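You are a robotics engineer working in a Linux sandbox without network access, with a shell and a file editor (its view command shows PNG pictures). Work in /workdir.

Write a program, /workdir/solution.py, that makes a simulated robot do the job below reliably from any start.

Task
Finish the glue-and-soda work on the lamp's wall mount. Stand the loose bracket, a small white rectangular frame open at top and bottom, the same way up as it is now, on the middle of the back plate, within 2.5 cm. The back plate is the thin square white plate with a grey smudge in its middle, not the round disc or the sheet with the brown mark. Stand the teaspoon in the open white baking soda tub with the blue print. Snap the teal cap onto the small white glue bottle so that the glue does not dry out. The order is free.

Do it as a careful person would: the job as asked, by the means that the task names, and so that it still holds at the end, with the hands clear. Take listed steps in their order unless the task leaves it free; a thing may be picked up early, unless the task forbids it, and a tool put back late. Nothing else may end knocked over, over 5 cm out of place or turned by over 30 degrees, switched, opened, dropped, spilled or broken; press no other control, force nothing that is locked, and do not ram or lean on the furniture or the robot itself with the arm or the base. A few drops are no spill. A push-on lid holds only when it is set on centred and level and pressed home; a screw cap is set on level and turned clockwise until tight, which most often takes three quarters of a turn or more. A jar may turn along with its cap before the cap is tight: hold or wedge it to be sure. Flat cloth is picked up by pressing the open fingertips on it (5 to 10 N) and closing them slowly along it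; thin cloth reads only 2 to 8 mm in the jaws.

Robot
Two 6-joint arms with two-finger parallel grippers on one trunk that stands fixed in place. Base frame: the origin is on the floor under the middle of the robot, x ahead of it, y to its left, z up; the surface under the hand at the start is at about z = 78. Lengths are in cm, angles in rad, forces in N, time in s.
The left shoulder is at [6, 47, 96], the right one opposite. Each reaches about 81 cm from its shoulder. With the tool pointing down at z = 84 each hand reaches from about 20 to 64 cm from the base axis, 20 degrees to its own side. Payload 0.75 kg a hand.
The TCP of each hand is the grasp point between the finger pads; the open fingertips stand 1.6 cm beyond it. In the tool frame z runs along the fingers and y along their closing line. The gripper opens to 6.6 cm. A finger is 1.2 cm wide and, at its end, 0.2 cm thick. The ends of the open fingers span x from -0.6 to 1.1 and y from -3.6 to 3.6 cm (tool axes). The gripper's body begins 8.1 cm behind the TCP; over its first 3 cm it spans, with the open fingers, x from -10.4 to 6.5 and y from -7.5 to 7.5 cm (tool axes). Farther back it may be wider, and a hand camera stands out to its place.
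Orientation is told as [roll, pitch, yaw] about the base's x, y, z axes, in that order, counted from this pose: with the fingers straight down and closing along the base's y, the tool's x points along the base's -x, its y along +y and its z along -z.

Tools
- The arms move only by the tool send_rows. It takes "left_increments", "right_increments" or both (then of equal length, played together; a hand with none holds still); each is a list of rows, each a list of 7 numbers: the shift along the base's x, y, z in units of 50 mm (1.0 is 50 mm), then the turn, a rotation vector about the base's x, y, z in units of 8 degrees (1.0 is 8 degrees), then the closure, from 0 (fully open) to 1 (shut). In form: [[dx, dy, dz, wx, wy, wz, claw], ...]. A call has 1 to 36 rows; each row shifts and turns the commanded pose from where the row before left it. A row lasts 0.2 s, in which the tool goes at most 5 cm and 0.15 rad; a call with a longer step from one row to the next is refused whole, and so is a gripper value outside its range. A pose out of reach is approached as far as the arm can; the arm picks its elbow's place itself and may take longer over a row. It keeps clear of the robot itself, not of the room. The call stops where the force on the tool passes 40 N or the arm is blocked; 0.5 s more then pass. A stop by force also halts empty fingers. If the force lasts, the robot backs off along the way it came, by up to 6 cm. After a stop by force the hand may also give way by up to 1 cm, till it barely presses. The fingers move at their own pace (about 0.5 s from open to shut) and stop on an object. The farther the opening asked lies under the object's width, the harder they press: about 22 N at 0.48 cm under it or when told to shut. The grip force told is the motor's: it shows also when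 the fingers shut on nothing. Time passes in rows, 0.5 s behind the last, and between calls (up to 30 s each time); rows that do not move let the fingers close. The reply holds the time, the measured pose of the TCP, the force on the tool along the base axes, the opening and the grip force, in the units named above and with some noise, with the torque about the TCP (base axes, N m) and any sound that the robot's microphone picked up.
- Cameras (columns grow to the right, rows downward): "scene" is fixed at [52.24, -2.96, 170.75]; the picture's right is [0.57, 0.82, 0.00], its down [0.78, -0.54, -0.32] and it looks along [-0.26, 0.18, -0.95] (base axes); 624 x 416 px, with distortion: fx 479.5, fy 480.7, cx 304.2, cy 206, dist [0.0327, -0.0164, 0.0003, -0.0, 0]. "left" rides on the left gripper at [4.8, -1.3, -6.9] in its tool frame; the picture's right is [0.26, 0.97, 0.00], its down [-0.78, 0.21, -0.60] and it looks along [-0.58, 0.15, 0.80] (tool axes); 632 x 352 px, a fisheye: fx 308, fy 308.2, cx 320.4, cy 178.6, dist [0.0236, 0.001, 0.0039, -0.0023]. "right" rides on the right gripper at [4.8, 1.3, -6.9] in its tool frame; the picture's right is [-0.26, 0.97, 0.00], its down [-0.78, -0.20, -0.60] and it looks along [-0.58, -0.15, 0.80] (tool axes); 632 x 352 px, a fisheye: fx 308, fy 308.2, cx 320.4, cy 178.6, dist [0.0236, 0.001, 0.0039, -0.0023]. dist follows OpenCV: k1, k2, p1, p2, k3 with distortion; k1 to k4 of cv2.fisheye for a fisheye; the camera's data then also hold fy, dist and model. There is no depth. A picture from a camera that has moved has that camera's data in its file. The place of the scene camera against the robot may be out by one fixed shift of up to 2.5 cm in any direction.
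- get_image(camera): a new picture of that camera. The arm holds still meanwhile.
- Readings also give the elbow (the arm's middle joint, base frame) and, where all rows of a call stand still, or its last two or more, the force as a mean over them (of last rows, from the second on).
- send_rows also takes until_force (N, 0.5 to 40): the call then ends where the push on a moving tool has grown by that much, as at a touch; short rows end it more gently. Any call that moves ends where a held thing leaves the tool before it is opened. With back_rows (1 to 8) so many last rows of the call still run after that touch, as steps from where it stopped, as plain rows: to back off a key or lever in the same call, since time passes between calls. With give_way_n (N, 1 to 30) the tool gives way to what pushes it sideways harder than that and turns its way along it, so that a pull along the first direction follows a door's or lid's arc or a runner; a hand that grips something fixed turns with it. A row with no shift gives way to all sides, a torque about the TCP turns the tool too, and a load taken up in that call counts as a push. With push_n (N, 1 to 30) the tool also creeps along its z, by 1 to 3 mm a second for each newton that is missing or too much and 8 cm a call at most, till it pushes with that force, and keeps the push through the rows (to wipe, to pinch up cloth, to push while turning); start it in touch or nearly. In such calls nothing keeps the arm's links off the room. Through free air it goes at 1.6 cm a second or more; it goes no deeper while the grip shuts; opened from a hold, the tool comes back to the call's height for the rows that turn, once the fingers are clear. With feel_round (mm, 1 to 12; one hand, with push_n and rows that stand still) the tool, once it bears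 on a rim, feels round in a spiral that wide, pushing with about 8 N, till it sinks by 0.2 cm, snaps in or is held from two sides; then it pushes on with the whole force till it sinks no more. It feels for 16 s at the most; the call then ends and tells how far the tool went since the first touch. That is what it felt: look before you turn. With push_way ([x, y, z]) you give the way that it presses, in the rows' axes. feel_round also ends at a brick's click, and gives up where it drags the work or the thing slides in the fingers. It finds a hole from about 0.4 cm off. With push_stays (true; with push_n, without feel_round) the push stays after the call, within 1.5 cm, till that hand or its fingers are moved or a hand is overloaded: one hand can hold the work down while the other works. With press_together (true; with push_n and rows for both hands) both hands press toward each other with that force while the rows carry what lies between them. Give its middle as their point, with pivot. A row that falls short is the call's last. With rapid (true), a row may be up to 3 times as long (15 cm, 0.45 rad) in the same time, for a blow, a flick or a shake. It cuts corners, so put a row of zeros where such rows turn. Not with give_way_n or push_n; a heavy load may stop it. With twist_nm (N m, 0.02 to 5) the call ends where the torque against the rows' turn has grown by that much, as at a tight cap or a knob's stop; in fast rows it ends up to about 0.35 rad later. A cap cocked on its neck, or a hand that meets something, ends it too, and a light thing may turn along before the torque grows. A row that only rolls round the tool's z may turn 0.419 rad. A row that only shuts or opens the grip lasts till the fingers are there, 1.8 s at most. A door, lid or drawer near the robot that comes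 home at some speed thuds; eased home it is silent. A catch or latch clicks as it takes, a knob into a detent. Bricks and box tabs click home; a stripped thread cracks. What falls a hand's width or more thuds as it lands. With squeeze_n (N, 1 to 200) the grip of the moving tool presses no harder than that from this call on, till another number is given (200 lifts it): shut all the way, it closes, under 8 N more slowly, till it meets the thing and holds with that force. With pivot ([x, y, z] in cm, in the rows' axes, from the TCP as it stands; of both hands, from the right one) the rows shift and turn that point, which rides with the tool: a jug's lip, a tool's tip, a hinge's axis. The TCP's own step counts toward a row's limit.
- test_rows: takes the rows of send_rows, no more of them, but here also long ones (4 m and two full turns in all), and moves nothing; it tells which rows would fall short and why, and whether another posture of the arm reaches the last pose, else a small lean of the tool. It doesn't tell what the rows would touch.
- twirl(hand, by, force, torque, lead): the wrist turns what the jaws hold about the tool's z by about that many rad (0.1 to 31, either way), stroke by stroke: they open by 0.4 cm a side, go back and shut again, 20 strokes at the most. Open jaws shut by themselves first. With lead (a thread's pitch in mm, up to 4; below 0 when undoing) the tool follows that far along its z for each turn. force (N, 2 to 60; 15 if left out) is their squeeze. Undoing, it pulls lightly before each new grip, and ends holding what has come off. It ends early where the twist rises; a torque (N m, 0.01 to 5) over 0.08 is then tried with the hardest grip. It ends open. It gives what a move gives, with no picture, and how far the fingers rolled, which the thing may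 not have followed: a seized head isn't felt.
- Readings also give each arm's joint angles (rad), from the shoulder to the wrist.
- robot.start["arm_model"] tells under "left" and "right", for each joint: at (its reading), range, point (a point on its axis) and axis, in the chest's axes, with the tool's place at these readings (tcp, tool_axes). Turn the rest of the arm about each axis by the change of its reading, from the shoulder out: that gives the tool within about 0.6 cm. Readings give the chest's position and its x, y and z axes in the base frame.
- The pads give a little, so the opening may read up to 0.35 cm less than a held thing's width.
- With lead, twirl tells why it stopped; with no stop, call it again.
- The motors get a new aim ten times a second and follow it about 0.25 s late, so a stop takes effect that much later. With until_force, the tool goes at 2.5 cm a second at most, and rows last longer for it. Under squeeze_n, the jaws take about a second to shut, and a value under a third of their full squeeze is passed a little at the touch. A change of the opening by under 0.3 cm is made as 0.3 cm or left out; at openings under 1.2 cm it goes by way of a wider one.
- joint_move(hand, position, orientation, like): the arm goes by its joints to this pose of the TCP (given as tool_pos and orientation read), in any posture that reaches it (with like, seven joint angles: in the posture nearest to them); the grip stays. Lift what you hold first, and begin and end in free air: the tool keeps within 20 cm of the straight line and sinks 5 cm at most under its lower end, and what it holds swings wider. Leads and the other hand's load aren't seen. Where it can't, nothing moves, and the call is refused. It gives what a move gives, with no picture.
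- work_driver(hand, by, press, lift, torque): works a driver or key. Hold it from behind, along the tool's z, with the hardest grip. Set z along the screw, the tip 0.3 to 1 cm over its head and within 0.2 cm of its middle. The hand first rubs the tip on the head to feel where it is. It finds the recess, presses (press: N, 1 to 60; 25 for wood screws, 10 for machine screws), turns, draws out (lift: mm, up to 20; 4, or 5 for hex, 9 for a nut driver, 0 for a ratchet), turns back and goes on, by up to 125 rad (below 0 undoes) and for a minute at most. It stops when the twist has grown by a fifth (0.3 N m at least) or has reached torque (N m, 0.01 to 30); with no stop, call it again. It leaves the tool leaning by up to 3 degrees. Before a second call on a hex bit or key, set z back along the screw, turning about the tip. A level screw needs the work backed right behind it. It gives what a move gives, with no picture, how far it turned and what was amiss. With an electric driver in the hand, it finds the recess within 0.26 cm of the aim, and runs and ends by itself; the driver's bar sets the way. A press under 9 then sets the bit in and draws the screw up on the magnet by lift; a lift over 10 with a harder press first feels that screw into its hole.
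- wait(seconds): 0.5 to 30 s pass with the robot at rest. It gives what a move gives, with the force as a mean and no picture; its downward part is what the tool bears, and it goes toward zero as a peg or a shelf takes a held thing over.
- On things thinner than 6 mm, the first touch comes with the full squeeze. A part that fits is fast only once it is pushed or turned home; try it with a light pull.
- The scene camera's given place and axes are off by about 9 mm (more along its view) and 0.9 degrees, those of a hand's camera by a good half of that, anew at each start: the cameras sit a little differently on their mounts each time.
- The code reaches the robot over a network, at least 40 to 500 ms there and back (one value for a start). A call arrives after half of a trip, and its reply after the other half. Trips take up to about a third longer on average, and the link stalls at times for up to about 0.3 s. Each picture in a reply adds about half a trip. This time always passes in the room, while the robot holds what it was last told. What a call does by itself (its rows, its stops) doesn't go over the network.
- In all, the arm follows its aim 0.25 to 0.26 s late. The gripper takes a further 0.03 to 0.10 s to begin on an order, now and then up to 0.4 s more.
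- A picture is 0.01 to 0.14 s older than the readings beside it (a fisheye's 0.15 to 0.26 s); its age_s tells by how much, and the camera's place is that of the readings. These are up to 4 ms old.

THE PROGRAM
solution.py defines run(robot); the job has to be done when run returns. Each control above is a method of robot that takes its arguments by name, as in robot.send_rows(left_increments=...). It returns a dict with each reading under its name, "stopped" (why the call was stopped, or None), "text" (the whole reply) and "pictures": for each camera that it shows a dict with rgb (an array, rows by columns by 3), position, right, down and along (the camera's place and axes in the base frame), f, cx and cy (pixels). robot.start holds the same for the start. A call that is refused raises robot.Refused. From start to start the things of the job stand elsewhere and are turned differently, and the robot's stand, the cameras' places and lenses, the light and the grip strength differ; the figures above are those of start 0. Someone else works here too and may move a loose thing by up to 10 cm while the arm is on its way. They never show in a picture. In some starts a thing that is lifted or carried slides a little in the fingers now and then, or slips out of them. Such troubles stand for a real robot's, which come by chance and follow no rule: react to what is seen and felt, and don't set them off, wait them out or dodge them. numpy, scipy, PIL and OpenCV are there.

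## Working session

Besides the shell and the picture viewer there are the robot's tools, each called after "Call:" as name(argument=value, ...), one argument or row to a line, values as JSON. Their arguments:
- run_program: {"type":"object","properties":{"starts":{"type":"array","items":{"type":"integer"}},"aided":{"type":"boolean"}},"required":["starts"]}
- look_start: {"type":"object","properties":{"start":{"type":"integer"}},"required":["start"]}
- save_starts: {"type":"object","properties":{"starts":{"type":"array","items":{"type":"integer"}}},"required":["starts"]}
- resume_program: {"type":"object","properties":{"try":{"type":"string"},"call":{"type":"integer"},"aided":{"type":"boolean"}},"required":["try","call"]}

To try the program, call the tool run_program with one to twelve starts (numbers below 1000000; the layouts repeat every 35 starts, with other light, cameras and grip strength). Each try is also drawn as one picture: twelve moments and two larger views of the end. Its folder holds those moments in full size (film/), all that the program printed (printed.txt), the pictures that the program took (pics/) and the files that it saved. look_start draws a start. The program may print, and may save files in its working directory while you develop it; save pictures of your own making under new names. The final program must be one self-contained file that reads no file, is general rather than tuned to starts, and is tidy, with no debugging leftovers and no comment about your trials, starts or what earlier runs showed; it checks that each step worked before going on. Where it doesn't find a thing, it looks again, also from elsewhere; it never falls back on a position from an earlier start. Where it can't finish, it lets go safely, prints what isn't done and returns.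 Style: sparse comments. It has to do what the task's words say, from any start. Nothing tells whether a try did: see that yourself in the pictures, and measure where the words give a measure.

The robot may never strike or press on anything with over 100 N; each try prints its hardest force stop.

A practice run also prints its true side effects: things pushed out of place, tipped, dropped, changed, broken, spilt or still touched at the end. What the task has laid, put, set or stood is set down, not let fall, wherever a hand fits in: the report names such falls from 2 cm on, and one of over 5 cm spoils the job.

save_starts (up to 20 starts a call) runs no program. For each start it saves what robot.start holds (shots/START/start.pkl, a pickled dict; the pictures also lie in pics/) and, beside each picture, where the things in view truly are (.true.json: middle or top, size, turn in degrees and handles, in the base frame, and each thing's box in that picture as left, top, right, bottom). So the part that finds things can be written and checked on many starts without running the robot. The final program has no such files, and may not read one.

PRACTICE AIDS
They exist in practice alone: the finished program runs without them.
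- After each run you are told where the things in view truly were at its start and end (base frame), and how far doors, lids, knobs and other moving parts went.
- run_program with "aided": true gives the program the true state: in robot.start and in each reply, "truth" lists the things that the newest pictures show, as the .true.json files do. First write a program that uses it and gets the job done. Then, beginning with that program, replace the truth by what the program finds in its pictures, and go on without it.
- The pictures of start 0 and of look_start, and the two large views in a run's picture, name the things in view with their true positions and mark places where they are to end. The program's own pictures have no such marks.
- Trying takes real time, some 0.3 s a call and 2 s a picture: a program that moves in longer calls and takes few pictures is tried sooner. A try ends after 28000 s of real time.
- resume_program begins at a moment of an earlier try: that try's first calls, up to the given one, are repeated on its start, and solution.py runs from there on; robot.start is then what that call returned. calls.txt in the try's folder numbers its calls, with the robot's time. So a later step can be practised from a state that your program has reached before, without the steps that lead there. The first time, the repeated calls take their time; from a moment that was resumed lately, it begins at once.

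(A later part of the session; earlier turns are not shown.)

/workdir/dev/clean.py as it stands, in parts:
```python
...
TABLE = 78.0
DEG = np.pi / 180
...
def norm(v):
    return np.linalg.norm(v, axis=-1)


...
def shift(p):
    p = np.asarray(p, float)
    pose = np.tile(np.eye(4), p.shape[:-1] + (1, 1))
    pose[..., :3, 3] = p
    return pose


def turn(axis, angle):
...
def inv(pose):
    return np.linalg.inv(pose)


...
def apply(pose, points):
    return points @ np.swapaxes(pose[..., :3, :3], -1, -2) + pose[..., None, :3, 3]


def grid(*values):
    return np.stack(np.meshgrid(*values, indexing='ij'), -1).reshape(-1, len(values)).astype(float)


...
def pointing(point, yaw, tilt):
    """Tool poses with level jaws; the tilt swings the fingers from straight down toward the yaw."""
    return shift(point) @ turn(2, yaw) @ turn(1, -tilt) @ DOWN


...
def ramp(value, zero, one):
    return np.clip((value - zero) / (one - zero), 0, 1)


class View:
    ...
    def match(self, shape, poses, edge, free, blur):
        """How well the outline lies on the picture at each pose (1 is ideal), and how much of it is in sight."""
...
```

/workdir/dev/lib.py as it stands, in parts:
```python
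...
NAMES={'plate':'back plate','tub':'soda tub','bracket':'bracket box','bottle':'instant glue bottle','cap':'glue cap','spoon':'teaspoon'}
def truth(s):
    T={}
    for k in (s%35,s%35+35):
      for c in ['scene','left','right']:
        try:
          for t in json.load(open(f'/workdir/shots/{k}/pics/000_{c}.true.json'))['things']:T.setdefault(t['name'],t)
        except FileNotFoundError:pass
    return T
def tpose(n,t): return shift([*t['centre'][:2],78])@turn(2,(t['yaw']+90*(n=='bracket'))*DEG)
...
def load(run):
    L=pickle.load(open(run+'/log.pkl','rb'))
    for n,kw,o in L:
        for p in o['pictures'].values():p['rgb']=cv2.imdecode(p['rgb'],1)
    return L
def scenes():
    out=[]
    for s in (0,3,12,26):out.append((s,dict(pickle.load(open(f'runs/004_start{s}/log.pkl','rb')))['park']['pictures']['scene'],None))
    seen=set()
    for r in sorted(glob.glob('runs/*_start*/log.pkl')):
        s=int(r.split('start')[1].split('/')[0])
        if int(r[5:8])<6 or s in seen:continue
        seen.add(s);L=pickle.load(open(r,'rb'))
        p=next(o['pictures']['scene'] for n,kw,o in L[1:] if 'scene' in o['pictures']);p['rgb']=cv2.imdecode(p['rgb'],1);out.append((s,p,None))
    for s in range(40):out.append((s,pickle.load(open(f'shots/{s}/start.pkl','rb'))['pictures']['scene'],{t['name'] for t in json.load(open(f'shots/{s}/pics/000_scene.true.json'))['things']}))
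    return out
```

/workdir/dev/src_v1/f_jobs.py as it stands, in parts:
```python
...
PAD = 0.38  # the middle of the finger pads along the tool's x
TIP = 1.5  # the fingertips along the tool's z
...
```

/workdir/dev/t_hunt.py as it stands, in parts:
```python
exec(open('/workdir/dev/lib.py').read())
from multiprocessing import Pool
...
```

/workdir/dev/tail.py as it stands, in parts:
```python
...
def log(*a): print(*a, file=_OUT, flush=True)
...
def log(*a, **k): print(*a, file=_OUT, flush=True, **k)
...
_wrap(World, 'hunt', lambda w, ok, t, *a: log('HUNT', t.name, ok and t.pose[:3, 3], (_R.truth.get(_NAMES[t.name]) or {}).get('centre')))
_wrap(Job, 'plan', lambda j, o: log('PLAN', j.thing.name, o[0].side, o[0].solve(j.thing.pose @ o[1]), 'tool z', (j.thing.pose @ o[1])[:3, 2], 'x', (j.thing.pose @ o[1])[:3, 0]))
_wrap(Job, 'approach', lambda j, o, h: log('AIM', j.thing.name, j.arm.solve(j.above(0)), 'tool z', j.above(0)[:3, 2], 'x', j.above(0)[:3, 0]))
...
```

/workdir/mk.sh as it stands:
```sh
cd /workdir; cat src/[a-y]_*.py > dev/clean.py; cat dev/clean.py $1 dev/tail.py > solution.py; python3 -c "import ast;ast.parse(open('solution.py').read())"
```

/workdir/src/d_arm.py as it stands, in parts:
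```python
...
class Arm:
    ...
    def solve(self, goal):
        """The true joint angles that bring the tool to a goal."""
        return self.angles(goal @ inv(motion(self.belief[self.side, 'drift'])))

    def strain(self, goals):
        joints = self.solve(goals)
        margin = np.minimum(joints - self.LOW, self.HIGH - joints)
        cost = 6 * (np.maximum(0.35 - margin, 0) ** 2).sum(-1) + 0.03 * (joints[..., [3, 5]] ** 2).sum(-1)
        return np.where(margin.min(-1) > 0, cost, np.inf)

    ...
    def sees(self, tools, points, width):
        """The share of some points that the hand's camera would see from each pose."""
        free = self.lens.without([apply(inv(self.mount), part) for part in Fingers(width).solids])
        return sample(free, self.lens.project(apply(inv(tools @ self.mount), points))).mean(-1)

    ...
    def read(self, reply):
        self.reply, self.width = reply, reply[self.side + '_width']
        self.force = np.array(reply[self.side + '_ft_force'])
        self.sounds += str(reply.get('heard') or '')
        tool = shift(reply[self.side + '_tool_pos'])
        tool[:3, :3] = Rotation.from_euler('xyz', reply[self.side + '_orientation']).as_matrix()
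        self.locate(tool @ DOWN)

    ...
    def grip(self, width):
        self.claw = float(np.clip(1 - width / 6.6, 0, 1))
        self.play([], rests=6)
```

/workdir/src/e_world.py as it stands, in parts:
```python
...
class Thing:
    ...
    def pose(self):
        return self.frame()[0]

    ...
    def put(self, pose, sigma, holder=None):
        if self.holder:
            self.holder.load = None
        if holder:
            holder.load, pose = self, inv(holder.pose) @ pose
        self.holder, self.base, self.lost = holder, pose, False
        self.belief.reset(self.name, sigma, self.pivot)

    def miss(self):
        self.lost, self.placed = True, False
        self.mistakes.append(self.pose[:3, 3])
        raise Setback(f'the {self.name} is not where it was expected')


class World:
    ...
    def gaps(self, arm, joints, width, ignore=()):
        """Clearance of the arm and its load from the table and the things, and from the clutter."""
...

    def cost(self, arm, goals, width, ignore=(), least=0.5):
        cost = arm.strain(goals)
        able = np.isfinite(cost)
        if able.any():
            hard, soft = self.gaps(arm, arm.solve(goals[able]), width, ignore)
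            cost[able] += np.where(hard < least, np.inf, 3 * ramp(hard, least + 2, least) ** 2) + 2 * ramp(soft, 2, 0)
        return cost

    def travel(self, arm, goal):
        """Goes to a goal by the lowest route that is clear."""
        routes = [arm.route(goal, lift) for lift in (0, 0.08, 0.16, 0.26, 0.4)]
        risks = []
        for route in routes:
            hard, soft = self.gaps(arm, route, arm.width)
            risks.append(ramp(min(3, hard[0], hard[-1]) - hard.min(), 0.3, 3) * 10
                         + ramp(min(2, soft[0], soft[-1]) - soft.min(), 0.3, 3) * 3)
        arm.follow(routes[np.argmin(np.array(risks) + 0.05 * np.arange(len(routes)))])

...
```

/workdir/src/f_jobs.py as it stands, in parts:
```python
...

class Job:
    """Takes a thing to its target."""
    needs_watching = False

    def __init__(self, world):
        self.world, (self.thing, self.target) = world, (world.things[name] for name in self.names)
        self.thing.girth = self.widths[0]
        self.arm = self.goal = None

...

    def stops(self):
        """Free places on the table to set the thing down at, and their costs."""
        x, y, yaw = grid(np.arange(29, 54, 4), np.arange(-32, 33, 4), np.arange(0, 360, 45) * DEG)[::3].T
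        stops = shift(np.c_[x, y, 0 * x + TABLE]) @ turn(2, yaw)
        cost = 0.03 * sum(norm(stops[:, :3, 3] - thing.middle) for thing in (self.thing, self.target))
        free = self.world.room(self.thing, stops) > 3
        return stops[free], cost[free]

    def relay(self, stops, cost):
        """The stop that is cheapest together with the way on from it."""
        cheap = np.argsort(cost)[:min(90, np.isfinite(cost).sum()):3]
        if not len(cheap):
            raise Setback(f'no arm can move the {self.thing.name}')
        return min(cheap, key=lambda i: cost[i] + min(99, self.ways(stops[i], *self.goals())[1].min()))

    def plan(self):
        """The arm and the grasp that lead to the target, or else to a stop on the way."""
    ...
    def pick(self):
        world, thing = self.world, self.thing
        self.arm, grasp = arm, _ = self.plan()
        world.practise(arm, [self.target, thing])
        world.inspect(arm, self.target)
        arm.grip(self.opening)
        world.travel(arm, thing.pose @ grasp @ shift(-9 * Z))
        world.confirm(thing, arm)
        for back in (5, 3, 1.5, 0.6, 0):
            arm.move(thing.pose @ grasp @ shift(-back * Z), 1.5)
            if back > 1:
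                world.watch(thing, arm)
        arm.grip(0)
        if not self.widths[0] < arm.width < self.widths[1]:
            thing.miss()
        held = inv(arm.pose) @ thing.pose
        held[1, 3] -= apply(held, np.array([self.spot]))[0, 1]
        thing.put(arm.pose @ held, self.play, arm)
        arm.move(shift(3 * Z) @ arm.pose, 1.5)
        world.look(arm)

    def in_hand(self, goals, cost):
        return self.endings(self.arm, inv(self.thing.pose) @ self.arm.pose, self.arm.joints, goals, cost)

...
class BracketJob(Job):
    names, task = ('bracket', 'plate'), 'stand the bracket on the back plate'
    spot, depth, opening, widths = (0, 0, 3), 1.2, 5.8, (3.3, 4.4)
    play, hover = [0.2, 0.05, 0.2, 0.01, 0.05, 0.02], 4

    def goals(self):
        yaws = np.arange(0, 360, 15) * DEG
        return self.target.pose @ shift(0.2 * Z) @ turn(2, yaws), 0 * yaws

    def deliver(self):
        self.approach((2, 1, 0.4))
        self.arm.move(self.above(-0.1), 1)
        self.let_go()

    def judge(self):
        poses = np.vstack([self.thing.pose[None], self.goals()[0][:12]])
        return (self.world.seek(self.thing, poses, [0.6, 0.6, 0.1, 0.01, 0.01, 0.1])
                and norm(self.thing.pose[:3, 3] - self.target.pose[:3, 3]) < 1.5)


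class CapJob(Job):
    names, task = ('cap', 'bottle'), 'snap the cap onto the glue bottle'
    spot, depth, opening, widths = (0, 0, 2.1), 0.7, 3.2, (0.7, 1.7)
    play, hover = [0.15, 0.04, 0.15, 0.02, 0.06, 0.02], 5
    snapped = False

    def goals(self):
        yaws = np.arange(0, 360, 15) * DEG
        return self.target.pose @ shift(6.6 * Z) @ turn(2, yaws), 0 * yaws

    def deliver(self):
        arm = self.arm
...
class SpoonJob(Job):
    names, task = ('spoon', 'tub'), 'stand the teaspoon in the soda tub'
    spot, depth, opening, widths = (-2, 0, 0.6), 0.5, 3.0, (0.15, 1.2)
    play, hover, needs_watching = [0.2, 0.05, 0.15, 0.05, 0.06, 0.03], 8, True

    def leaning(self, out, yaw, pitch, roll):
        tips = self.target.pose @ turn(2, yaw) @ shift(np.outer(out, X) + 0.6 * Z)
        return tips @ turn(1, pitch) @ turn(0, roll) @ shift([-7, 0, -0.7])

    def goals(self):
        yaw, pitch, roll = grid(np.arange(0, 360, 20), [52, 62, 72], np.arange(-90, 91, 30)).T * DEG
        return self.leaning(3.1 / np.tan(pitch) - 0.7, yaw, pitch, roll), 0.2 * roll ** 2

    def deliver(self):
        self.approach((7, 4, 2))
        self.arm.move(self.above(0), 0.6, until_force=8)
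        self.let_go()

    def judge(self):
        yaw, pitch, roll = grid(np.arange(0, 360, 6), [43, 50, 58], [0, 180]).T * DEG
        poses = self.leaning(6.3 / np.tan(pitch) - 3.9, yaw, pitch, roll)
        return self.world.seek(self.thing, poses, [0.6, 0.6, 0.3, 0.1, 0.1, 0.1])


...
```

View /workdir/pics/a.png

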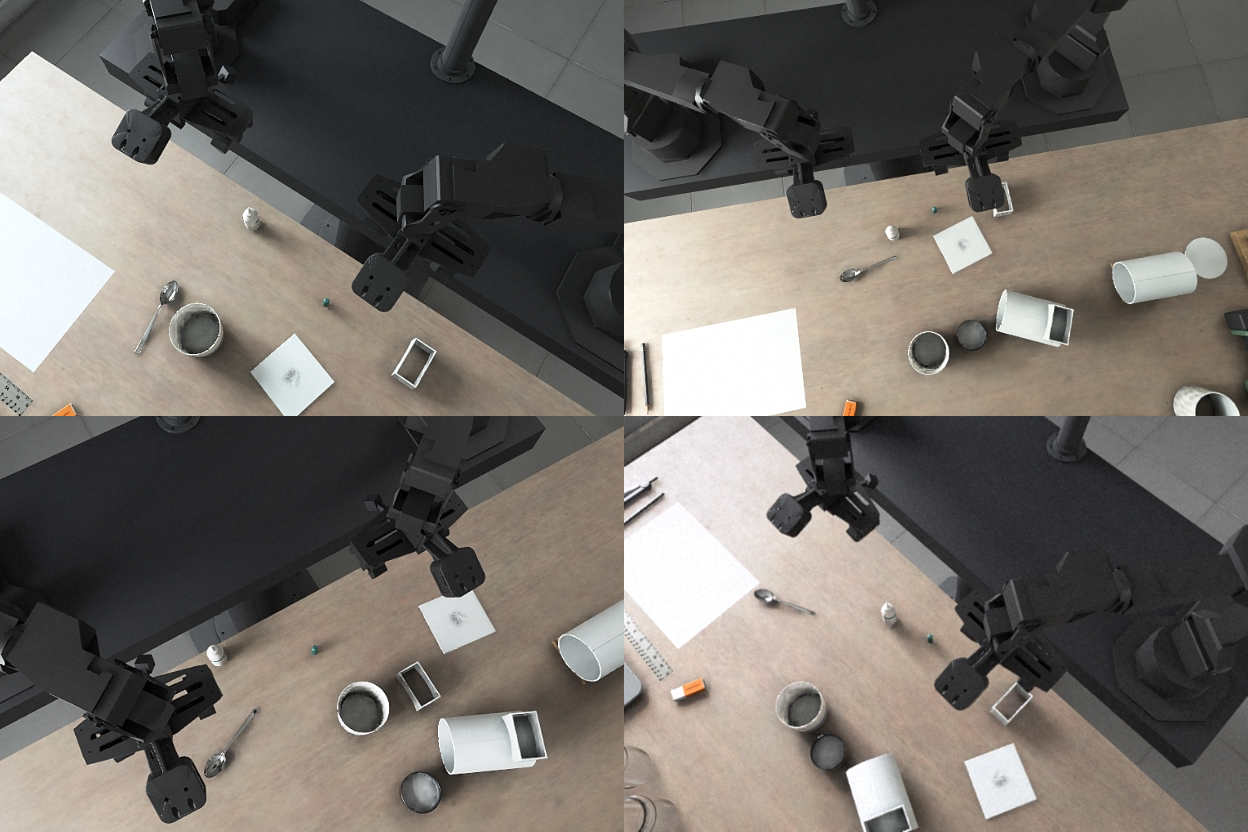

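```bash
cd /workdir && python3 - <<'E'
p='src/f_jobs.py';s=open(p).read()
a=s.index('class Job:');b=s.index('    def stops(self):')
s=s[:a]+'''class Hold:
    """A place to grip a thing at, the axis that the jaws close along (None: across a round thing) and its width."""

    def __init__(self, spot, axis, width, opening, depth, cost=0.0, leans=(0,)):
        self.spot, self.axis, self.width, self.opening = np.array([spot]), axis, width, opening
        self.depth, self.cost, self.leans = depth, cost, leans

    def tools(self, pose):
        """Tool poses for this hold on a thing at a pose, and their costs."""
        across = np.cross(pose[:3, 2], Z) if self.axis is None else pose[:3, :3] @ self.axis
        if norm(across) < 0.4:
            yaws = np.arange(0, 360, 15) * DEG
        else:
            yaws = np.arctan2(across[0], -across[1]) + np.array([0, np.pi])
        yaw, tilt, lean = grid(yaws, np.arange(-45, 46, 15) * DEG, self.leans).T
        tools = pointing(apply(pose, self.spot)[0], yaw, tilt) @ turn(0, lean) @ shift([-PAD, 0, self.depth - TIP])
        tips = apply(tools, grid([PAD - 0.5, PAD + 0.5], [-self.opening / 2, self.opening / 2], [TIP]))
        tools = shift(np.outer(np.maximum(TABLE + 0.1 - tips[..., 2].min(1), 0), Z)) @ tools
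        return tools, self.cost + tilt ** 2 + 6 * np.abs(lean) + (np.inf if abs(across[2]) > 0.4 else 0)


class Job:
    """Takes a thing to its target."""
    needs_watching = False

    def __init__(self, world):
        self.world, (self.thing, self.target) = world, (world.things[name] for name in self.names)
        self.arm = self.hold = self.goal = None

    def endings(self, arm, hold, grasp, joints, goals, cost):
        """What it costs to bring the thing to each goal with a grasp."""
        tools, world = goals @ grasp, self.world
        hovers, outline = shift(self.hover * Z) @ tools, apply(self.target.pose, self.target.shape.hull)
        cost = cost + world.cost(arm, tools, hold.opening, [self.thing], [self.target]) + arm.strain(hovers)
        cost += 0.7 * (1 + tools[:, 2, 2]) + 0.03 * norm(arm.solve(tools) - joints) ** 2
        return cost + 0.5 * ramp(arm.sees(hovers, outline, hold.width), 0.5, 0.2)

    def ways(self, pose, goals, cost):
        """Arm, hold and grasp for the thing at a pose, and for each such way a row of costs, one to a goal."""
        ways, table = [None], [np.full(len(goals), np.inf)]
        for arm in self.world.arms:
            options = []
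            for hold in self.holds:
                tools, costs = hold.tools(pose)
                for back, share in ((0, 1), (4, 0.3), (9, 0.3)):
                    costs += share * self.world.cost(arm, tools @ shift(-back * Z), hold.opening, [self.thing])
                options += [(costs[i], hold, tools[i]) for i in np.flatnonzero(np.isfinite(costs))]
            for start, hold, tool in sorted(options, key=lambda option: option[0])[:40]:
                ways.append((arm, hold, inv(pose) @ tool))
                table.append(start + self.endings(*ways[-1], arm.solve(tool), goals, cost))
        return ways, np.array(table)

'''+s[b:]
s=s.replace('''        self.arm, grasp = arm, _ = self.plan()
''','''        arm, hold, grasp = self.plan()
        self.arm, self.hold = arm, hold
''')
s=s.replace('''        arm.grip(self.opening)
        world.travel(arm, thing.pose''','''        arm.grip(hold.opening)
        world.travel(arm, thing.pose''')
s=s.replace('''        if not self.widths[0] < arm.width < self.widths[1]:
            thing.miss()
        held = inv(arm.pose) @ thing.pose
        held[1, 3] -= apply(held, np.array([self.spot]))[0, 1]
''','''        thing.girth = max(0.45 * hold.width, hold.width - 0.7)
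        if not thing.girth < arm.width < hold.width + 0.5:
            thing.miss()
        held = inv(arm.pose) @ thing.pose
        held[1, 3] -= apply(held, hold.spot)[0, 1]
''')
s=s.replace("return self.endings(self.arm, inv(self.thing.pose)","return self.endings(self.arm, self.hold, inv(self.thing.pose)")
s=s.replace("arm.grip(self.opening)","arm.grip(self.hold.opening)")
s=s.replace("    spot, depth, opening, widths = (0, 0, 3), 1.2, 5.8, (3.3, 4.4)\n",'''    holds = [Hold((0, 0, 3), Y, 4, 5.8, 1.2), *(Hold((x, 0, 3.2), Y, 4, 5.2, 0.9, 0.7) for x in (-2, 0, 2)),
             *(Hold((0, y, 3.3), Y, 0.3, 1.8, 0.7, 2.5) for y in (-1.85, 1.85)),
             *(Hold((x, 0, 3.3), X, 0.3, 1.8, 0.7, 2.5) for x in (-3.35, 3.35))]
''')
s=s.replace("    spot, depth, opening, widths = (0, 0, 2.1), 0.7, 3.2, (0.7, 1.7)\n","    holds = [Hold((0, 0, 2.1), None, 1.2, 3.2, 0.7), Hold((0, 0, 2.1), None, 1.2, 2.2, 0.7, 0.7)]\n")
s=s.replace("    spot, depth, opening, widths = (-2, 0, 0.6), 0.5, 3.0, (0.15, 1.2)\n",'''    holds = [Hold((-2.3, 0, 0.55), Y, 0.65, 2.8, 0.5),
             *(Hold((x, 0, 0.5), Y, 0.65, 1.8, 0.5, 0.8, (-0.2, 0, 0.2)) for x in (-3.7, -2.3, -1))]
''')
open(p,'w').write(s)
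p='src/e_world.py';s=open(p).read()
a=s.index('    def cost(self, arm');b=s.index('    def travel(self')
s=s[:a]+'''    def cost(self, arm, goals, width, ignore=(), near=(), least=0.5):
        """Infinite for poses out of reach or closer than the least gap; beyond that, things in near do not count."""
        cost = arm.strain(goals)
        able = np.isfinite(cost)
        if able.any():
            joints = arm.solve(goals[able])
            hard, soft = self.gaps(arm, joints, width, [*ignore, *near])
            cost[able] += 3 * ramp(hard, least + 2, least) ** 2 + 2 * ramp(soft, 2, 0)
            cost[able] += np.where((self.gaps(arm, joints, width, ignore)[0] if near else hard) < least, np.inf, 0)
        return cost

'''+s[b:]
open(p,'w').write(s)
p='dev/tail.py';s=open(p).read()
s=s.replace("j.thing.pose @ o[1]","j.thing.pose @ o[2]").replace("log('PLAN', j.thing.name, o[0].side,","log('PLAN', j.thing.name, o[0].side, 'hold', j.holds.index(o[1]),")
open(p,'w').write(s)
E
cat > dev/t_plan.py <<'E'
exec(open('/workdir/dev/lib.py').read())
class Fake:pass
for s in (map(int,sys.argv[1:]) if len(sys.argv)>1 else range(35)):
    R=Fake();R.start=pickle.load(open(f'shots/{s}/start.pkl','rb'));W=World(R);T=truth(s);o=f'{s:2d}'
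    for t in W.things.values():t.put(tpose(t.name,T[NAMES[t.name]]),np.zeros(6))
    for K in (BracketJob,CapJob,SpoonJob):
        j=K(W);t0=time.time()
        try:
          for leg in range(3):
            a,h,g=j.plan();p=j.thing.pose@g;G,c=j.goals();c=j.endings(a,h,g,a.solve(p),G,c);k=c.argmin();e=G[k]@g
            if not np.isfinite(c[k]):
                S,c=j.stops();k=j.relay(S,j.endings(a,h,g,a.solve(p),S,c));o+=f' | {a.side[0]} relay {S[k][:2,3]} {time.time()-t0:.0f}s';j.thing.put(S[k],np.zeros(6));continue
            see=a.sees((shift(j.hover*Z)@e)[None],apply(j.target.pose,j.target.shape.hull),h.width)[0]
            if K is SpoonJob or leg or j.holds.index(h):o+=f' | {j.thing.name[:3]} {a.side[0]} h{j.holds.index(h)}{np.arccos(-p[2,2])/DEG:3.0f}>{np.arccos(-e[2,2])/DEG:2.0f} g{min(9,W.gaps(a,a.solve(p)[None],h.opening,[j.thing])[0][0]):.1f}/{min(9,W.gaps(a,a.solve(e)[None],h.opening,[j.thing])[0][0]):.1f} c{c[k]:.1f} v{see:.1f}'+(f" {'+-'[int(g[0,0]<0)]}x p{np.arcsin(-G[k][2,0])/DEG:.0f}" if K is SpoonJob else '')
            j.thing.put(e@inv(g),np.zeros(6));break
        except Setback as x:o+=' | '+str(x)
    print(o)
E
sh mk.sh; time python3 dev/t_plan.py
```

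```text
 0 | spo r h0 15>52 g6.0/1.0 c1.3 v0.0 -x p62
 1 | spo r h0 15>47 g2.8/1.3 c1.0 v0.0 -x p62
 2 | spo r h0  0>62 g3.0/1.0 c1.2 v0.0 +x p62
 3 | spo r h0 30>32 g3.8/1.4 c0.6 v0.0 +x p62
 4 | spo r h0 15>47 g7.0/1.3 c1.0 v0.0 +x p62
 5 | spo r h0 15>47 g7.0/1.3 c0.9 v0.0 +x p62
 6 | spo r h0 30>37 g3.4/1.0 c0.7 v0.0 +x p62
 7 | spo r h0 15>47 g2.2/1.3 c0.9 v0.0 +x p62
 8 | spo r h0 15>52 g6.0/1.0 c1.3 v0.0 -x p62
 9 | spo r h0 30>22 g3.8/0.6 c0.6 v0.1 +x p52
10 | spo r h0  0>62 g7.3/1.0 c1.3 v0.0 +x p62
11 | spo r h0 30>32 g3.8/1.4 c0.6 v0.0 +x p62
12 | spo r h0  0>62 g7.3/1.3 c1.2 v0.0 -x p62
13 | spo r h0 15>47 g2.6/1.3 c0.9 v0.0 +x p62
14 | spo r h0 15>63 g5.8/0.9 c1.8 v0.0 +x p62
15 | spo r h0 15>52 g5.3/1.0 c1.2 v0.0 -x p62
16 | spo r h0 30>22 g3.8/0.6 c0.6 v0.1 +x p52
17 | bra l h3  0> 0 g1.6/2.6 c0.2 v0.5 | spo r h0 30>32 g3.1/1.4 c0.7 v0.0 +x p62
18 | spo r h0 30>32 g3.8/1.4 c0.7 v0.0 +x p62
19 | spo r h0  0>62 g6.7/1.3 c1.2 v0.0 -x p62
20 | spo r h0 15>47 g7.0/1.3 c0.9 v0.0 +x p62
21 | spo r h0 30>50 g2.7/0.8 c1.3 v0.0 +x p62
22 | spo r h0  0>62 g2.7/1.3 c1.4 v0.0 -x p62
23 | spo r h0 30>32 g3.8/1.4 c0.7 v0.0 +x p62
24 | spo r h0  0>62 g2.0/1.3 c1.1 v0.0 -x p62
25 | spo r h0 15>52 g6.0/1.0 c1.1 v0.0 -x p62
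26 | spo r h0 15>47 g6.0/1.3 c1.1 v0.0 -x p62
27 | spo r h0 15>63 g6.0/0.9 c2.0 v0.0 -x p62
28 | spo r h1 11>53 g2.0/1.8 c1.1 v0.0 +x p52
29 | spo r h0  0>62 g2.5/1.0 c1.4 v0.0 +x p62
30 | spo r h0 15>47 g7.0/1.3 c0.9 v0.0 +x p62
31 | spo r h0  0>62 g2.9/1.3 c1.2 v0.0 -x p62
32 | spo r h0 15>47 g7.0/1.3 c0.9 v0.0 +x p62
33 | spo r h0  0>62 g4.0/1.0 c1.3 v0.0 +x p62
34 | spo l h1 32>57 g0.8/1.5 c1.3 v0.0 -x p52
real	2m28.037s
user	2m26.772s
sys	0m0.156s
```

```bash
cd /workdir && python3 - <<'E'
p='src/e_world.py';s=open(p).read()
a=s.index('    def cost(self, arm');b=s.index('    def travel(self')
s=s[:a]+'''    def cost(self, arm, goals, width, ignore=(), least=0.5):
        """Infinite for poses that are out of reach or leave less than the least gap."""
        cost = arm.strain(goals)
        able = np.isfinite(cost)
        if able.any():
            hard, soft = self.gaps(arm, arm.solve(goals[able]), width, ignore)
            cost[able] += np.where(hard < least, np.inf, 3 * ramp(hard, least + 2, least) ** 3) + 2 * ramp(soft, 2, 0)
        return cost

'''+s[b:]
open(p,'w').write(s)
p='src/f_jobs.py';s=open(p).read()
s=s.replace("hold.opening, [self.thing], [self.target])","hold.opening, [self.thing])")
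open(p,'w').write(s)
E
sh mk.sh; python3 dev/t_plan.py 0 3 9 14 21 27 28 34
cat > dev/rep.py <<'E'
import sys,glob,re
# short report of a batch: rep.py 008 [pattern]
pat=sys.argv[2] if len(sys.argv)>2 else 'SETBACK|TRUE MOVE|SLIDE|PRESSED|SEEK|RELAY|Traceback|Error|^cpu|stopped|reach'
for d in sorted(glob.glob(f'/workdir/runs/{sys.argv[1]}*'),key=lambda d:int(d.split('start')[-1].split('_')[0])):
    print('==',d.split('/')[-1]);n=''
    for l in open(d+'/out.txt'):
        m=re.match(r'#\d+',l)
        if m:n=m.group()
        if re.search(pat,l):print('' if m else n,re.sub(r'\s+',' ',l.strip())[:190])
E
```

```text
 0 | spo r h0 15>57 g6.0/1.9 c1.6 v0.0 -x p72
 3 | spo r h0 30>42 g3.8/2.0 c0.9 v0.0 +x p72
 9 | spo r h0 30>42 g3.8/2.0 c0.9 v0.0 +x p72
14 | spo r h0 15>60 g5.7/1.8 c2.3 v0.0 +x p72
21 | spo r h0 15>57 g2.8/1.9 c1.7 v0.0 +x p72
27 | spo r h0 15>67 g6.0/1.6 c2.6 v0.0 -x p72
28 | spo r h1 11>53 g2.0/1.8 c1.2 v0.0 +x p52
34 | spo l h1 32>57 g0.8/2.2 c1.4 v0.0 -x p62
```

Call:
run_program(
  starts=[0,1,2,3,4,5],
  aided=true,
)

```text
start 0: the program ran to its end; ended at 256 s after 148 calls; force stops 0; side effects: none; picture: runs/008_start0/film.png
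truly, at the start (base frame, cm): bracket box middle [33.5, 30.5, 80.0], turned -90.0 degrees; back plate middle [45.2, 28.6, 78.1], turned -15.0 degrees; teaspoon middle [34.2, -18.7, 78.7], turned 5.0 degrees; soda tub middle [48.6, 7.1, 81.5], turned 48.0 degrees; instant glue bottle middle [34.8, 4.8, 82.3], turned -157.0 degrees; glue cap middle [33.0, 10.0, 79.4], turned -90.0 degrees; pipe lamp body middle [60.8, 26.0, 83.6], turned -114.0 degrees; small powder cup middle [62.3, 12.8, 79.6], turned -90.0 degrees; marked pipe middle [57.0, 53.0, 84.8], turned -90.0 degrees
truly, at the end (base frame, cm): bracket box middle [45.1, 28.6, 80.2], turned -45.0 degrees; back plate middle [45.2, 28.6, 78.1], turned -15.0 degrees; teaspoon middle [49.2, 10.1, 83.9], turned -101.0 degrees; soda tub middle [48.6, 7.1, 81.5], turned 48.0 degrees; instant glue bottle middle [34.9, 4.9, 82.3], turned -156.0 degrees; marked pipe middle [57.0, 53.0, 84.8], turned -90.0 degrees; drawing compass middle [58.1, -63.5, 78.6], turned 0.0 degrees; pencil middle [58.6, -58.5, 78.4], turned 4.0 degrees; pipe cradle middle [57.0, 53.0, 79.8], turned -90.0 degrees; compass leg middle [59.6, -65.9, 78.6], turned to 12.0 degrees (shut 0.0, open 75.0); paper sheet middle [60.5, -40.0, 78.0], its own corners [[49.7, -25.3, 78.0], [50.2, -55.0, 78.0], [71.2, -54.7, 78.0], [70.7, -25.0, 78.0]], 100% lying open; top disc middle [55.0, 70.0, 78.1], turned -90.0 degrees
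truly, parts that move: compass leg turns from 0 (shut) to 75 (open) degrees: 12 at the start, 12 to 12 on the way, 12 at the end; test lamp switch turns from -12 (shut) to 12 (open) degrees: -12 at the start, -12 to -12 on the way, -12 at the end
stand the bracket on the back plate: the bracket is not where it was expected
done: stand the bracket on the back plate
done: snap the cap onto the glue bottle
done: stand the teaspoon in the soda tub

start 1: the program ran to its end; ended at 248 s after 149 calls; force stops 0; side effects: none; picture: runs/008_start1/film.png
truly, at the start (base frame, cm): bracket box middle [27.4, 14.0, 80.0], turned -90.0 degrees; back plate middle [42.0, 17.4, 78.1], turned 111.0 degrees; teaspoon middle [51.9, -24.3, 78.7], turned -50.0 degrees; soda tub middle [47.2, -6.6, 81.5], turned -21.0 degrees; instant glue bottle middle [34.2, -24.5, 82.3], turned -85.0 degrees; glue cap middle [33.0, 0.0, 79.4], turned -90.0 degrees; pipe lamp body middle [60.8, 16.0, 83.6], turned -114.0 degrees; small powder cup middle [62.3, 2.8, 79.6], turned -90.0 degrees
truly, at the end (base frame, cm): bracket box middle [42.1, 17.4, 80.2], turned -54.0 degrees; back plate middle [42.0, 17.4, 78.1], turned 111.0 degrees; teaspoon middle [46.8, -3.3, 84.2], turned -83.0 degrees; soda tub middle [47.2, -6.6, 81.5], turned -21.0 degrees; instant glue bottle middle [34.2, -24.5, 82.3], turned -84.0 degrees; glue cap middle [34.2, -24.5, 86.0], turned 145.0 degrees; marked pipe middle [57.0, 43.0, 84.8], turned -90.0 degrees; top disc middle [55.0, 60.0, 78.1], turned -90.0 degrees; pipe cradle middle [57.0, 43.0, 79.8], turned -90.0 degrees; paper sheet middle [60.5, -50.0, 78.0], its own corners [[49.7, -35.3, 78.0], [50.2, -65.0, 78.0],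 [71.2, -64.7, 78.0], [70.7, -35.0, 78.0]], 100% lying open; pencil middle [58.6, -68.5, 78.4], turned 4.0 degrees; drawing compass middle [58.1, -73.5, 78.6], turned 0.0 degrees
truly, parts that move: kitchen scale tare button slides from 0 (shut) to 2 (open) mm: -0 at the start, -0 to -0 on the way, -0 at the end
stand the bracket on the back plate: the bracket is not where it was expected
snap the cap onto the glue bottle: the bottle is not where it was expected
done: stand the bracket on the back plate
done: snap the cap onto the glue bottle
done: stand the teaspoon in the soda tub

start 2: the program ran to its end; ended at 778 s after 384 calls; force stops 0; side effects: none; picture: runs/008_start2/film.png
truly, at the start (base frame, cm): bracket box middle [38.3, 34.7, 80.0], turned -90.0 degrees; back plate middle [44.0, 18.9, 78.1], turned -16.0 degrees; teaspoon middle [45.7, -19.6, 78.7], turned -88.0 degrees; soda tub middle [49.1, -2.6, 81.5], turned 94.0 degrees; instant glue bottle middle [35.5, 0.2, 82.3], turned 141.0 degrees; glue cap middle [33.0, 10.0, 79.4], turned -90.0 degrees; pipe lamp body middle [60.8, 26.0, 83.6], turned -114.0 degrees; small powder cup middle [62.3, 12.8, 79.6], turned -90.0 degrees
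truly, at the end (base frame, cm): bracket box middle [44.0, 18.8, 80.2], turned -136.0 degrees; back plate middle [44.0, 18.9, 78.1], turned -17.0 degrees; teaspoon middle [49.9, 2.1, 84.8], turned -101.0 degrees; soda tub middle [49.4, -1.8, 81.5], turned 94.0 degrees; instant glue bottle middle [35.4, 0.2, 82.3], turned 141.0 degrees; marked pipe middle [57.0, 53.0, 84.8], turned -90.0 degrees; pipe cradle middle [57.0, 53.0, 79.8], turned -90.0 degrees; drawing compass middle [58.2, -63.5, 78.6], turned 0.0 degrees; pencil middle [58.7, -58.5, 78.4], turned 4.0 degrees; top disc middle [55.0, 70.0, 78.1], turned -90.0 degrees; paper sheet middle [60.5, -40.0, 78.0], its own corners [[49.7, -25.3, 78.0], [50.3, -55.0, 78.0], [71.3, -54.7, 78.0], [70.7, -25.0, 78.0]], 100% lying open
truly, parts that move: compass leg turns from 0 (shut) to 75 (open) degrees: 12 at the start, 12 to 12 on the way, 12 at the end; kitchen scale tare button slides from 0 (shut) to 2 (open) mm: -0 at the start, -0 to -0 on the way, -0 at the end; test lamp switch turns from -12 (shut) to 12 (open) degrees: -12 at the start, -12 to -12 on the way, -12 at the end
stand the bracket on the back plate: the bracket is not where it was expected
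stand the bracket on the back plate: the plate is not where it was expected
stand the bracket on the back plate: the plate is not where it was expected
stand the teaspoon in the soda tub: the tub is not where it was expected
stand the teaspoon in the soda tub: the spoon was not found
stand the teaspoon in the soda tub: the spoon was not found
stand the teaspoon in the soda tub: the spoon was not found
stand the teaspoon in the soda tub: the spoon is not where it was expected
stand the teaspoon in the soda tub: the spoon was not found
stand the teaspoon in the soda tub: the spoon was not found
stand the teaspoon in the soda tub: the spoon is not where it was expected
done: stand the bracket on the back plate
done: snap the cap onto the glue bottle
NOT DONE: stand the teaspoon in the soda tub

start 3: the program ran to its end; ended at 257 s after 155 calls; force stops 0; side effects: none; picture: runs/008_start3/film.png
truly, at the start (base frame, cm): bracket box middle [33.3, 10.7, 80.0], turned -90.0 degrees; back plate middle [45.7, 26.9, 78.1], turned -162.0 degrees; teaspoon middle [29.3, -26.6, 78.7], turned -118.0 degrees; soda tub middle [53.5, -6.7, 81.5], turned 91.0 degrees; instant glue bottle middle [28.7, -3.5, 82.3], turned -11.0 degrees; glue cap middle [33.0, 5.0, 79.4], turned -90.0 degrees; pipe lamp body middle [60.8, 21.0, 83.6], turned -114.0 degrees; small powder cup middle [62.3, 7.8, 79.6], turned -90.0 degrees
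truly, at the end (base frame, cm): bracket box middle [45.8, 26.8, 80.2], turned -42.0 degrees; back plate middle [45.7, 26.9, 78.1], turned -162.0 degrees; teaspoon middle [55.2, -3.8, 84.1], turned -119.0 degrees; soda tub middle [53.5, -6.6, 81.5], turned 91.0 degrees; instant glue bottle middle [28.7, -3.5, 82.3], turned -11.0 degrees; marked pipe middle [57.0, 48.0, 84.8], turned -90.0 degrees; pipe cradle middle [57.0, 48.0, 79.8], turned -90.0 degrees; top disc middle [55.0, 65.0, 78.1], turned -90.0 degrees; pencil middle [58.7, -63.5, 78.4], turned 4.0 degrees; drawing compass middle [58.2, -68.5, 78.6], turned 0.0 degrees; paper sheet middle [60.5, -45.0, 78.0], its own corners [[49.7, -30.3, 78.0], [50.3, -60.0, 78.0], [71.3, -59.7, 78.0], [70.7, -30.0, 78.0]], 100% lying open; compass leg middle [59.6, -70.9, 78.6], turned to 12.0 degrees (shut 0.0, open 75.0)
truly, parts that move: compass leg turns from 0 (shut) to 75 (open) degrees: 12 at the start, 12 to 12 on the way, 12 at the end; test lamp switch turns from -12 (shut) to 12 (open) degrees: -12 at the start, -12 to -12 on the way, -12 at the end
stand the bracket on the back plate: the bracket is not where it was expected
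done: stand the bracket on the back plate
done: snap the cap onto the glue bottle
done: stand the teaspoon in the soda tub

start 4: the program ran to its end; ended at 626 s after 320 calls; force stops 0; side effects: none; picture: runs/008_start4/film.png
truly, at the start (base frame, cm): bracket box middle [31.3, 10.2, 80.0], turned -90.0 degrees; back plate middle [43.8, 23.7, 78.1], turned -26.0 degrees; teaspoon middle [45.7, -20.8, 78.7], turned -50.0 degrees; soda tub middle [44.9, 9.6, 81.5], turned 95.0 degrees; instant glue bottle middle [34.2, 1.1, 82.3], turned 20.0 degrees; glue cap middle [33.0, 5.0, 79.4], turned -90.0 degrees; pipe lamp body middle [60.8, 21.0, 83.6], turned -114.0 degrees; small powder cup middle [62.3, 7.8, 79.6], turned -90.0 degrees
truly, at the end (base frame, cm): bracket box middle [43.7, 23.7, 80.2], turned -86.0 degrees; back plate middle [43.8, 23.7, 78.1], turned -26.0 degrees; teaspoon middle [44.0, 11.2, 83.3], turned -57.0 degrees; soda tub middle [44.9, 9.7, 81.5], turned 94.0 degrees; instant glue bottle middle [34.2, 1.1, 82.3], turned 20.0 degrees; marked pipe middle [56.1, 47.4, 84.8], turned -95.0 degrees; top disc middle [55.0, 65.0, 78.1], turned -90.0 degrees; pencil middle [58.6, -63.5, 78.4], turned 4.0 degrees; drawing compass middle [58.1, -68.5, 78.6], turned 0.0 degrees; paper sheet middle [60.5, -45.0, 78.0], its own corners [[49.7, -30.3, 78.0], [50.2, -60.0, 78.0], [71.2, -59.7, 78.0], [70.7, -30.0, 78.0]], 100% lying open; compass leg middle [59.6, -70.9, 78.6], turned to 12.0 degrees (shut 0.0, open 75.0)
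truly, parts that move: compass leg turns from 0 (shut) to 75 (open) degrees: 12 at the start, 12 to 12 on the way, 12 at the end; test lamp switch turns from -12 (shut) to 12 (open) degrees: -12 at the start, -12 to -12 on the way, -12 at the end; kitchen scale tare button slides from 0 (shut) to 2 (open) mm: -0 at the start, -0 to -0 on the way, -0 at the end
stand the teaspoon in the soda tub: the spoon is not where it was expected
stand the teaspoon in the soda tub: the spoon slipped out of the fingers
stand the teaspoon in the soda tub: the spoon is not where it was expected
stand the teaspoon in the soda tub: the spoon is not where it was expected
stand the teaspoon in the soda tub: the spoon was not found
stand the teaspoon in the soda tub: the spoon was not found
stand the teaspoon in the soda tub: the spoon was not found
stand the teaspoon in the soda tub: the spoon was not found
done: stand the bracket on the back plate
done: snap the cap onto the glue bottle
NOT DONE: stand the teaspoon in the soda tub

start 5: the program ran to its end; ended at 232 s after 146 calls; force stops 0; side effects: none; picture: runs/008_start5/film.png
truly, at the start (base frame, cm): bracket box middle [31.5, 18.8, 80.0], turned -90.0 degrees; back plate middle [38.2, 7.6, 78.1], turned -59.0 degrees; teaspoon middle [32.8, -26.1, 78.7], turned 88.0 degrees; soda tub middle [61.6, -13.3, 81.5], turned 125.0 degrees; instant glue bottle middle [38.0, -15.0, 82.3], turned 28.0 degrees; glue cap middle [33.0, -5.0, 79.4], turned -90.0 degrees; pipe lamp body middle [60.8, 11.0, 83.6], turned -114.0 degrees; small powder cup middle [62.3, -2.2, 79.6], turned -90.0 degrees; marked pipe middle [57.0, 38.0, 84.8], turned -90.0 degrees; pipe cradle middle [57.0, 38.0, 79.8],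 turned -90.0 degrees
truly, at the end (base frame, cm): bracket box middle [38.3, 7.6, 80.2], turned -89.0 degrees; back plate middle [38.2, 7.6, 78.1], turned -59.0 degrees; teaspoon middle [64.9, -13.4, 84.1], turned -179.0 degrees; soda tub middle [61.6, -13.3, 81.5], turned 125.0 degrees; instant glue bottle middle [38.0, -15.1, 82.3], turned 28.0 degrees; marked pipe middle [57.0, 38.0, 84.8], turned -90.0 degrees; top disc middle [55.0, 55.0, 78.1], turned -90.0 degrees; pipe cradle middle [57.0, 38.0, 79.8], turned -90.0 degrees; paper sheet middle [60.5, -55.0, 78.0], its own corners [[49.7, -40.3, 78.0], [50.2, -70.0, 78.0], [71.2, -69.7, 78.0], [70.7, -40.0, 78.0]], 100% lying open; scrap board middle [56.5, 70.5, 78.9], turned -88.0 degrees; glue cap middle [38.0, -15.1, 86.0], turned -74.0 degrees; pencil middle [58.6, -73.5, 78.4], turned 4.0 degrees
truly, parts that move: test lamp switch turns from -12 (shut) to 12 (open) degrees: -12 at the start, -12 to -12 on the way, -12 at the end
stand the bracket on the back plate: the plate is not where it was expected
done: stand the bracket on the back plate
done: snap the cap onto the glue bottle
done: stand the teaspoon in the soda tub
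```

```bash
cd /workdir && python3 dev/rep.py 008 | cut -c1-170
```

```text
== 008_start0
#20 TRUE MOVE bracket ([33.5, 30.5, 80.0], 0) -> [33.1, 38.4, 80.0] 0 hand [34.56 29.65 86.21]
#20 SETBACK #20 the bracket is not where it was expected
#53 TRUE MOVE bracket ([45.2, 28.6, 80.7], 1) -> [45.1, 28.6, 80.2] 0 hand [43.34 26.96 96.27]
#53 SEEK bracket True 0.47 [45.42 27.73 80.24] [45.1, 28.6, 80.2]
#90 PRESSED True steps 8 F [ 6 5 15 16 14 12 15 15 10]
#94 TRUE MOVE cap ([35.0, 4.9, 86.8], 1) -> [34.9, 4.9, 86.0] 0 hand [ 33.94 6.41 100.88]
#94 SEEK cap True 0.73 [34.76 4.08 85.89] [34.9, 4.9, 86.0]
#141 TRUE MOVE spoon ([49.0, 8.8, 87.2], 70) -> [49.2, 10.1, 83.9] 54 hand [ 41.58 1.01 101.27]
#141 SEEK spoon True 0.33 [45.04 6.2 84.64] [49.2, 10.1, 83.9]
#144 SEEK bracket True 0.39 [45.37 27.76 80.23] [45.1, 28.6, 80.2]
#146 SEEK cap True 0.73 [34.77 4.15 85.89] [34.9, 4.9, 86.0]
#148 cpu 36 calls 148
== 008_start1
#20 TRUE MOVE bracket ([27.4, 14.0, 80.0], 0) -> [30.2, 21.7, 80.0] 0 hand [28.04 13.84 86.38]
#20 SETBACK #20 the bracket is not where it was expected
#52 SEEK bracket True 0.48 [42.48 17.05 80.26] [42.1, 17.4, 80.2]
#66 SETBACK #66 the bottle is not where it was expected
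#100 PRESSED True steps 5 F [ 5 7 10 16 19 6]
#104 TRUE MOVE cap ([34.2, -24.6, 86.9], 2) -> [34.2, -24.5, 86.0] 0 hand [ 32.25 -24.82 100.83]
#104 SEEK cap True 0.7 [ 34.88 -24.46 85.92] [34.2, -24.5, 86.0]
#141 TRUE MOVE spoon ([46.8, -4.8, 87.4], 71) -> [46.8, -3.3, 84.2] 57 hand [ 42.14 -6.28 100.11]
#141 SEEK spoon True 0.43 [47.19 -3.23 84.57] [46.8, -3.3, 84.2]
#144 SEEK bracket True 0.35 [42.73 17.32 80.3 ] [42.1, 17.4, 80.2]
#147 SEEK cap True 0.78 [ 34.92 -24.46 85.91] [34.2, -24.5, 86.0]
#149 cpu 37 calls 149
== 008_start2
#20 TRUE MOVE bracket ([38.3, 34.7, 80.0], 0) -> [44.5, 41.5, 80.0] 0 hand [37.7 34.78 86.26]
#20 SETBACK #20 the bracket is not where it was expected
#42 SETBACK #42 the plate is not where it was expected
#49 SETBACK #49 the plate is not where it was expected
#54 SLIDE bracket
#66 TRUE MOVE bracket ([43.9, 19.0, 80.5], 0) -> [44.0, 18.8, 80.2] 0 hand [41.15 20.05 96.47]
#66 SEEK bracket True 0.39 [43.12 18.69 80.37] [44.0, 18.8, 80.2]
#107 PRESSED True steps 10 F [ 2 1 7 8 8 17 13 11 15 15 2]
#111 TRUE MOVE cap ([35.3, 0.4, 86.4], 1) -> [35.4, 0.2, 86.0] 0 hand [33.2 1.77 99.87]
#111 SEEK cap True 0.72 [34.65 0.05 85.88] [35.4, 0.2, 86.0]
#151 SLIDE spoon
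#158 TRUE MOVE tub ([49.1, -2.6, 81.5], 0) -> [49.4, -1.8, 81.5] 0 hand [ 48.75 -11.38 98.45]
#158 TRUE MOVE spoon ([49.6, -0.1, 86.4], 52) -> [49.9, 2.1, 84.8] 69 hand [ 48.75 -11.38 98.45]
#158 SETBACK #158 the tub is not where it was expected
#201 SETBACK #201 the spoon was not found
#244 SETBACK #244 the spoon was not found
#287 SETBACK #287 the spoon was not found
#290 SEEK bracket True 0.38 [43.28 18.86 80.24] [44.0, 18.8, 80.2]
#292 SEEK cap True 0.77 [34.76 0.19 85.87] [35.4, 0.2, 86.0]
#299 SETBACK #299 the spoon is not where it was expected
#335 SETBACK #335 the spoon was not found
#370 SETBACK #370 the spoon was not found
#377 SETBACK #377 the spoon is not where it was expected
#380 SEEK bracket True 0.44 [43.32 18.85 80.25] [44.0, 18.8, 80.2]
#382 SEEK cap True 0.79 [34.81 0.19 85.93] [35.4, 0.2, 86.0]
#384 cpu 131 calls 384
== 008_start3
#20 TRUE MOVE bracket ([33.3, 10.7, 80.0], 0) -> [38.8, 9.9, 80.0] 0 hand [33.95 10.18 86.57]
#20 SETBACK #20 the bracket is not where it was expected
#52 TRUE MOVE bracket ([45.6, 27.0, 80.6], 0) -> [45.8, 26.8, 80.2] 0 hand [43.98 25.02 96.19]
#52 SEEK bracket True 0.4 [46.09 26.39 80.27] [45.8, 26.8, 80.2]
#97 PRESSED True steps 10 F [ 0 3 4 5 -1 0 0 6 15 13 -3]
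#101 TRUE MOVE cap ([28.6, -3.4, 87.1], 1) -> [28.7, -3.5, 86.0] 0 hand [ 27.89 -1.55 100.86]
#101 SEEK cap True 0.7 [28.99 -3.85 85.89] [28.7, -3.5, 86.0]
 #143 r n=6 [54.4 -5.45 88.93] w 0.61 F [-3.1 -1.3 -1.8] stopped in row 5 (right hand): the force on the tool changed by as much as was asked; the commanded pose now lies
#148 TRUE MOVE spoon ([54.6, -5.2, 87.9], 76) -> [55.2, -3.8, 84.1] 56 hand [ 50.34 -12.28 100.21]
#148 SEEK spoon True 0.45 [55.34 -4.16 84.07] [55.2, -3.8, 84.1]
#151 SEEK bracket True 0.37 [46.01 26.27 80.22] [45.8, 26.8, 80.2]
#153 SEEK cap True 0.73 [28.82 -3.9 85.93] [28.7, -3.5, 86.0]
#155 cpu 38 calls 155
== 008_start4
#30 SLIDE bracket
#42 TRUE MOVE bracket ([43.6, 23.6, 81.0], 2) -> [43.7, 23.7, 80.2] 0 hand [41.25 23.8 96.37]
#42 SEEK bracket True 0.46 [43.28 23.08 80.14] [43.7, 23.7, 80.2]
#90 PRESSED True steps 7 F [ 5 6 6 9 10 12 17 4]
#94 TRUE MOVE cap ([34.2, 1.2, 87.0], 2) -> [34.2, 1.1, 86.0] 0 hand [ 31.96 2.46 101.02]
#94 SEEK cap True 0.72 [33.59 0.53 85.91] [34.2, 1.1, 86.0]
#113 TRUE MOVE spoon ([45.7, -20.8, 78.7], 0) -> [50.6, -18.5, 78.7] 18 hand [ 41.66 -17.27 84.02]
#113 SETBACK #113 the spoon is not where it was expected
#133 SETBACK #134 the spoon slipped out of the fingers
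#138 TRUE MOVE spoon ([50.5, -18.8, 81.0], 18) -> [44.0, 11.2, 83.3] 45 hand
#159 SETBACK #159 the spoon is not where it was expected
#167 SETBACK #167 the spoon is not where it was expected
 #169 l n=12 [62.75 46.73 87.55] w 2.76 F [ 5.2 -1.1 1.2] {'left hand out of reach, approached as far as the arm can': 'row 1 (row 1: the arm is stretched; short by 2.2 c
#171 SEEK bracket True 0.45 [43.38 23.34 80.18] [43.7, 23.7, 80.2]
#173 SEEK cap True 0.76 [33.86 0.76 85.92] [34.2, 1.1, 86.0]
#208 SETBACK #208 the spoon was not found
#243 SETBACK #243 the spoon was not found
#278 SETBACK #278 the spoon was not found
#313 SETBACK #313 the spoon was not found
#316 SEEK bracket True 0.45 [43.35 23.49 80.24] [43.7, 23.7, 80.2]
#318 SEEK cap True 0.77 [33.92 0.89 85.89] [34.2, 1.1, 86.0]
#320 cpu 115 calls 320
== 008_start5
#32 SETBACK #32 the plate is not where it was expected
#49 SEEK bracket True 0.4 [38.21 7.48 80.28] [38.3, 7.6, 80.2]
#97 PRESSED True steps 9 F [ 6 6 10 15 20 17 18 20 25 11]
#101 TRUE MOVE cap ([37.9, -15.0, 86.8], 1) -> [38.0, -15.1, 86.0] 0 hand [ 35.84 -16.05 100.78]
#101 SEEK cap True 0.74 [ 38.08 -14.86 85.92] [38.0, -15.1, 86.0]
#138 TRUE MOVE spoon ([63.3, -13.5, 87.5], 71) -> [64.9, -13.4, 84.1] 56 hand [ 57.34 -20.65 98.89]
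#138 SEEK spoon True 0.38 [ 65.15 -13.32 84.58] [64.9, -13.4, 84.1]
#141 SEEK bracket True 0.38 [38.29 7.59 80.22] [38.3, 7.6, 80.2]
#144 SEEK cap True 0.79 [ 38.02 -14.87 85.92] [38.0, -15.1, 86.0]
#146 cpu 37 calls 146
```

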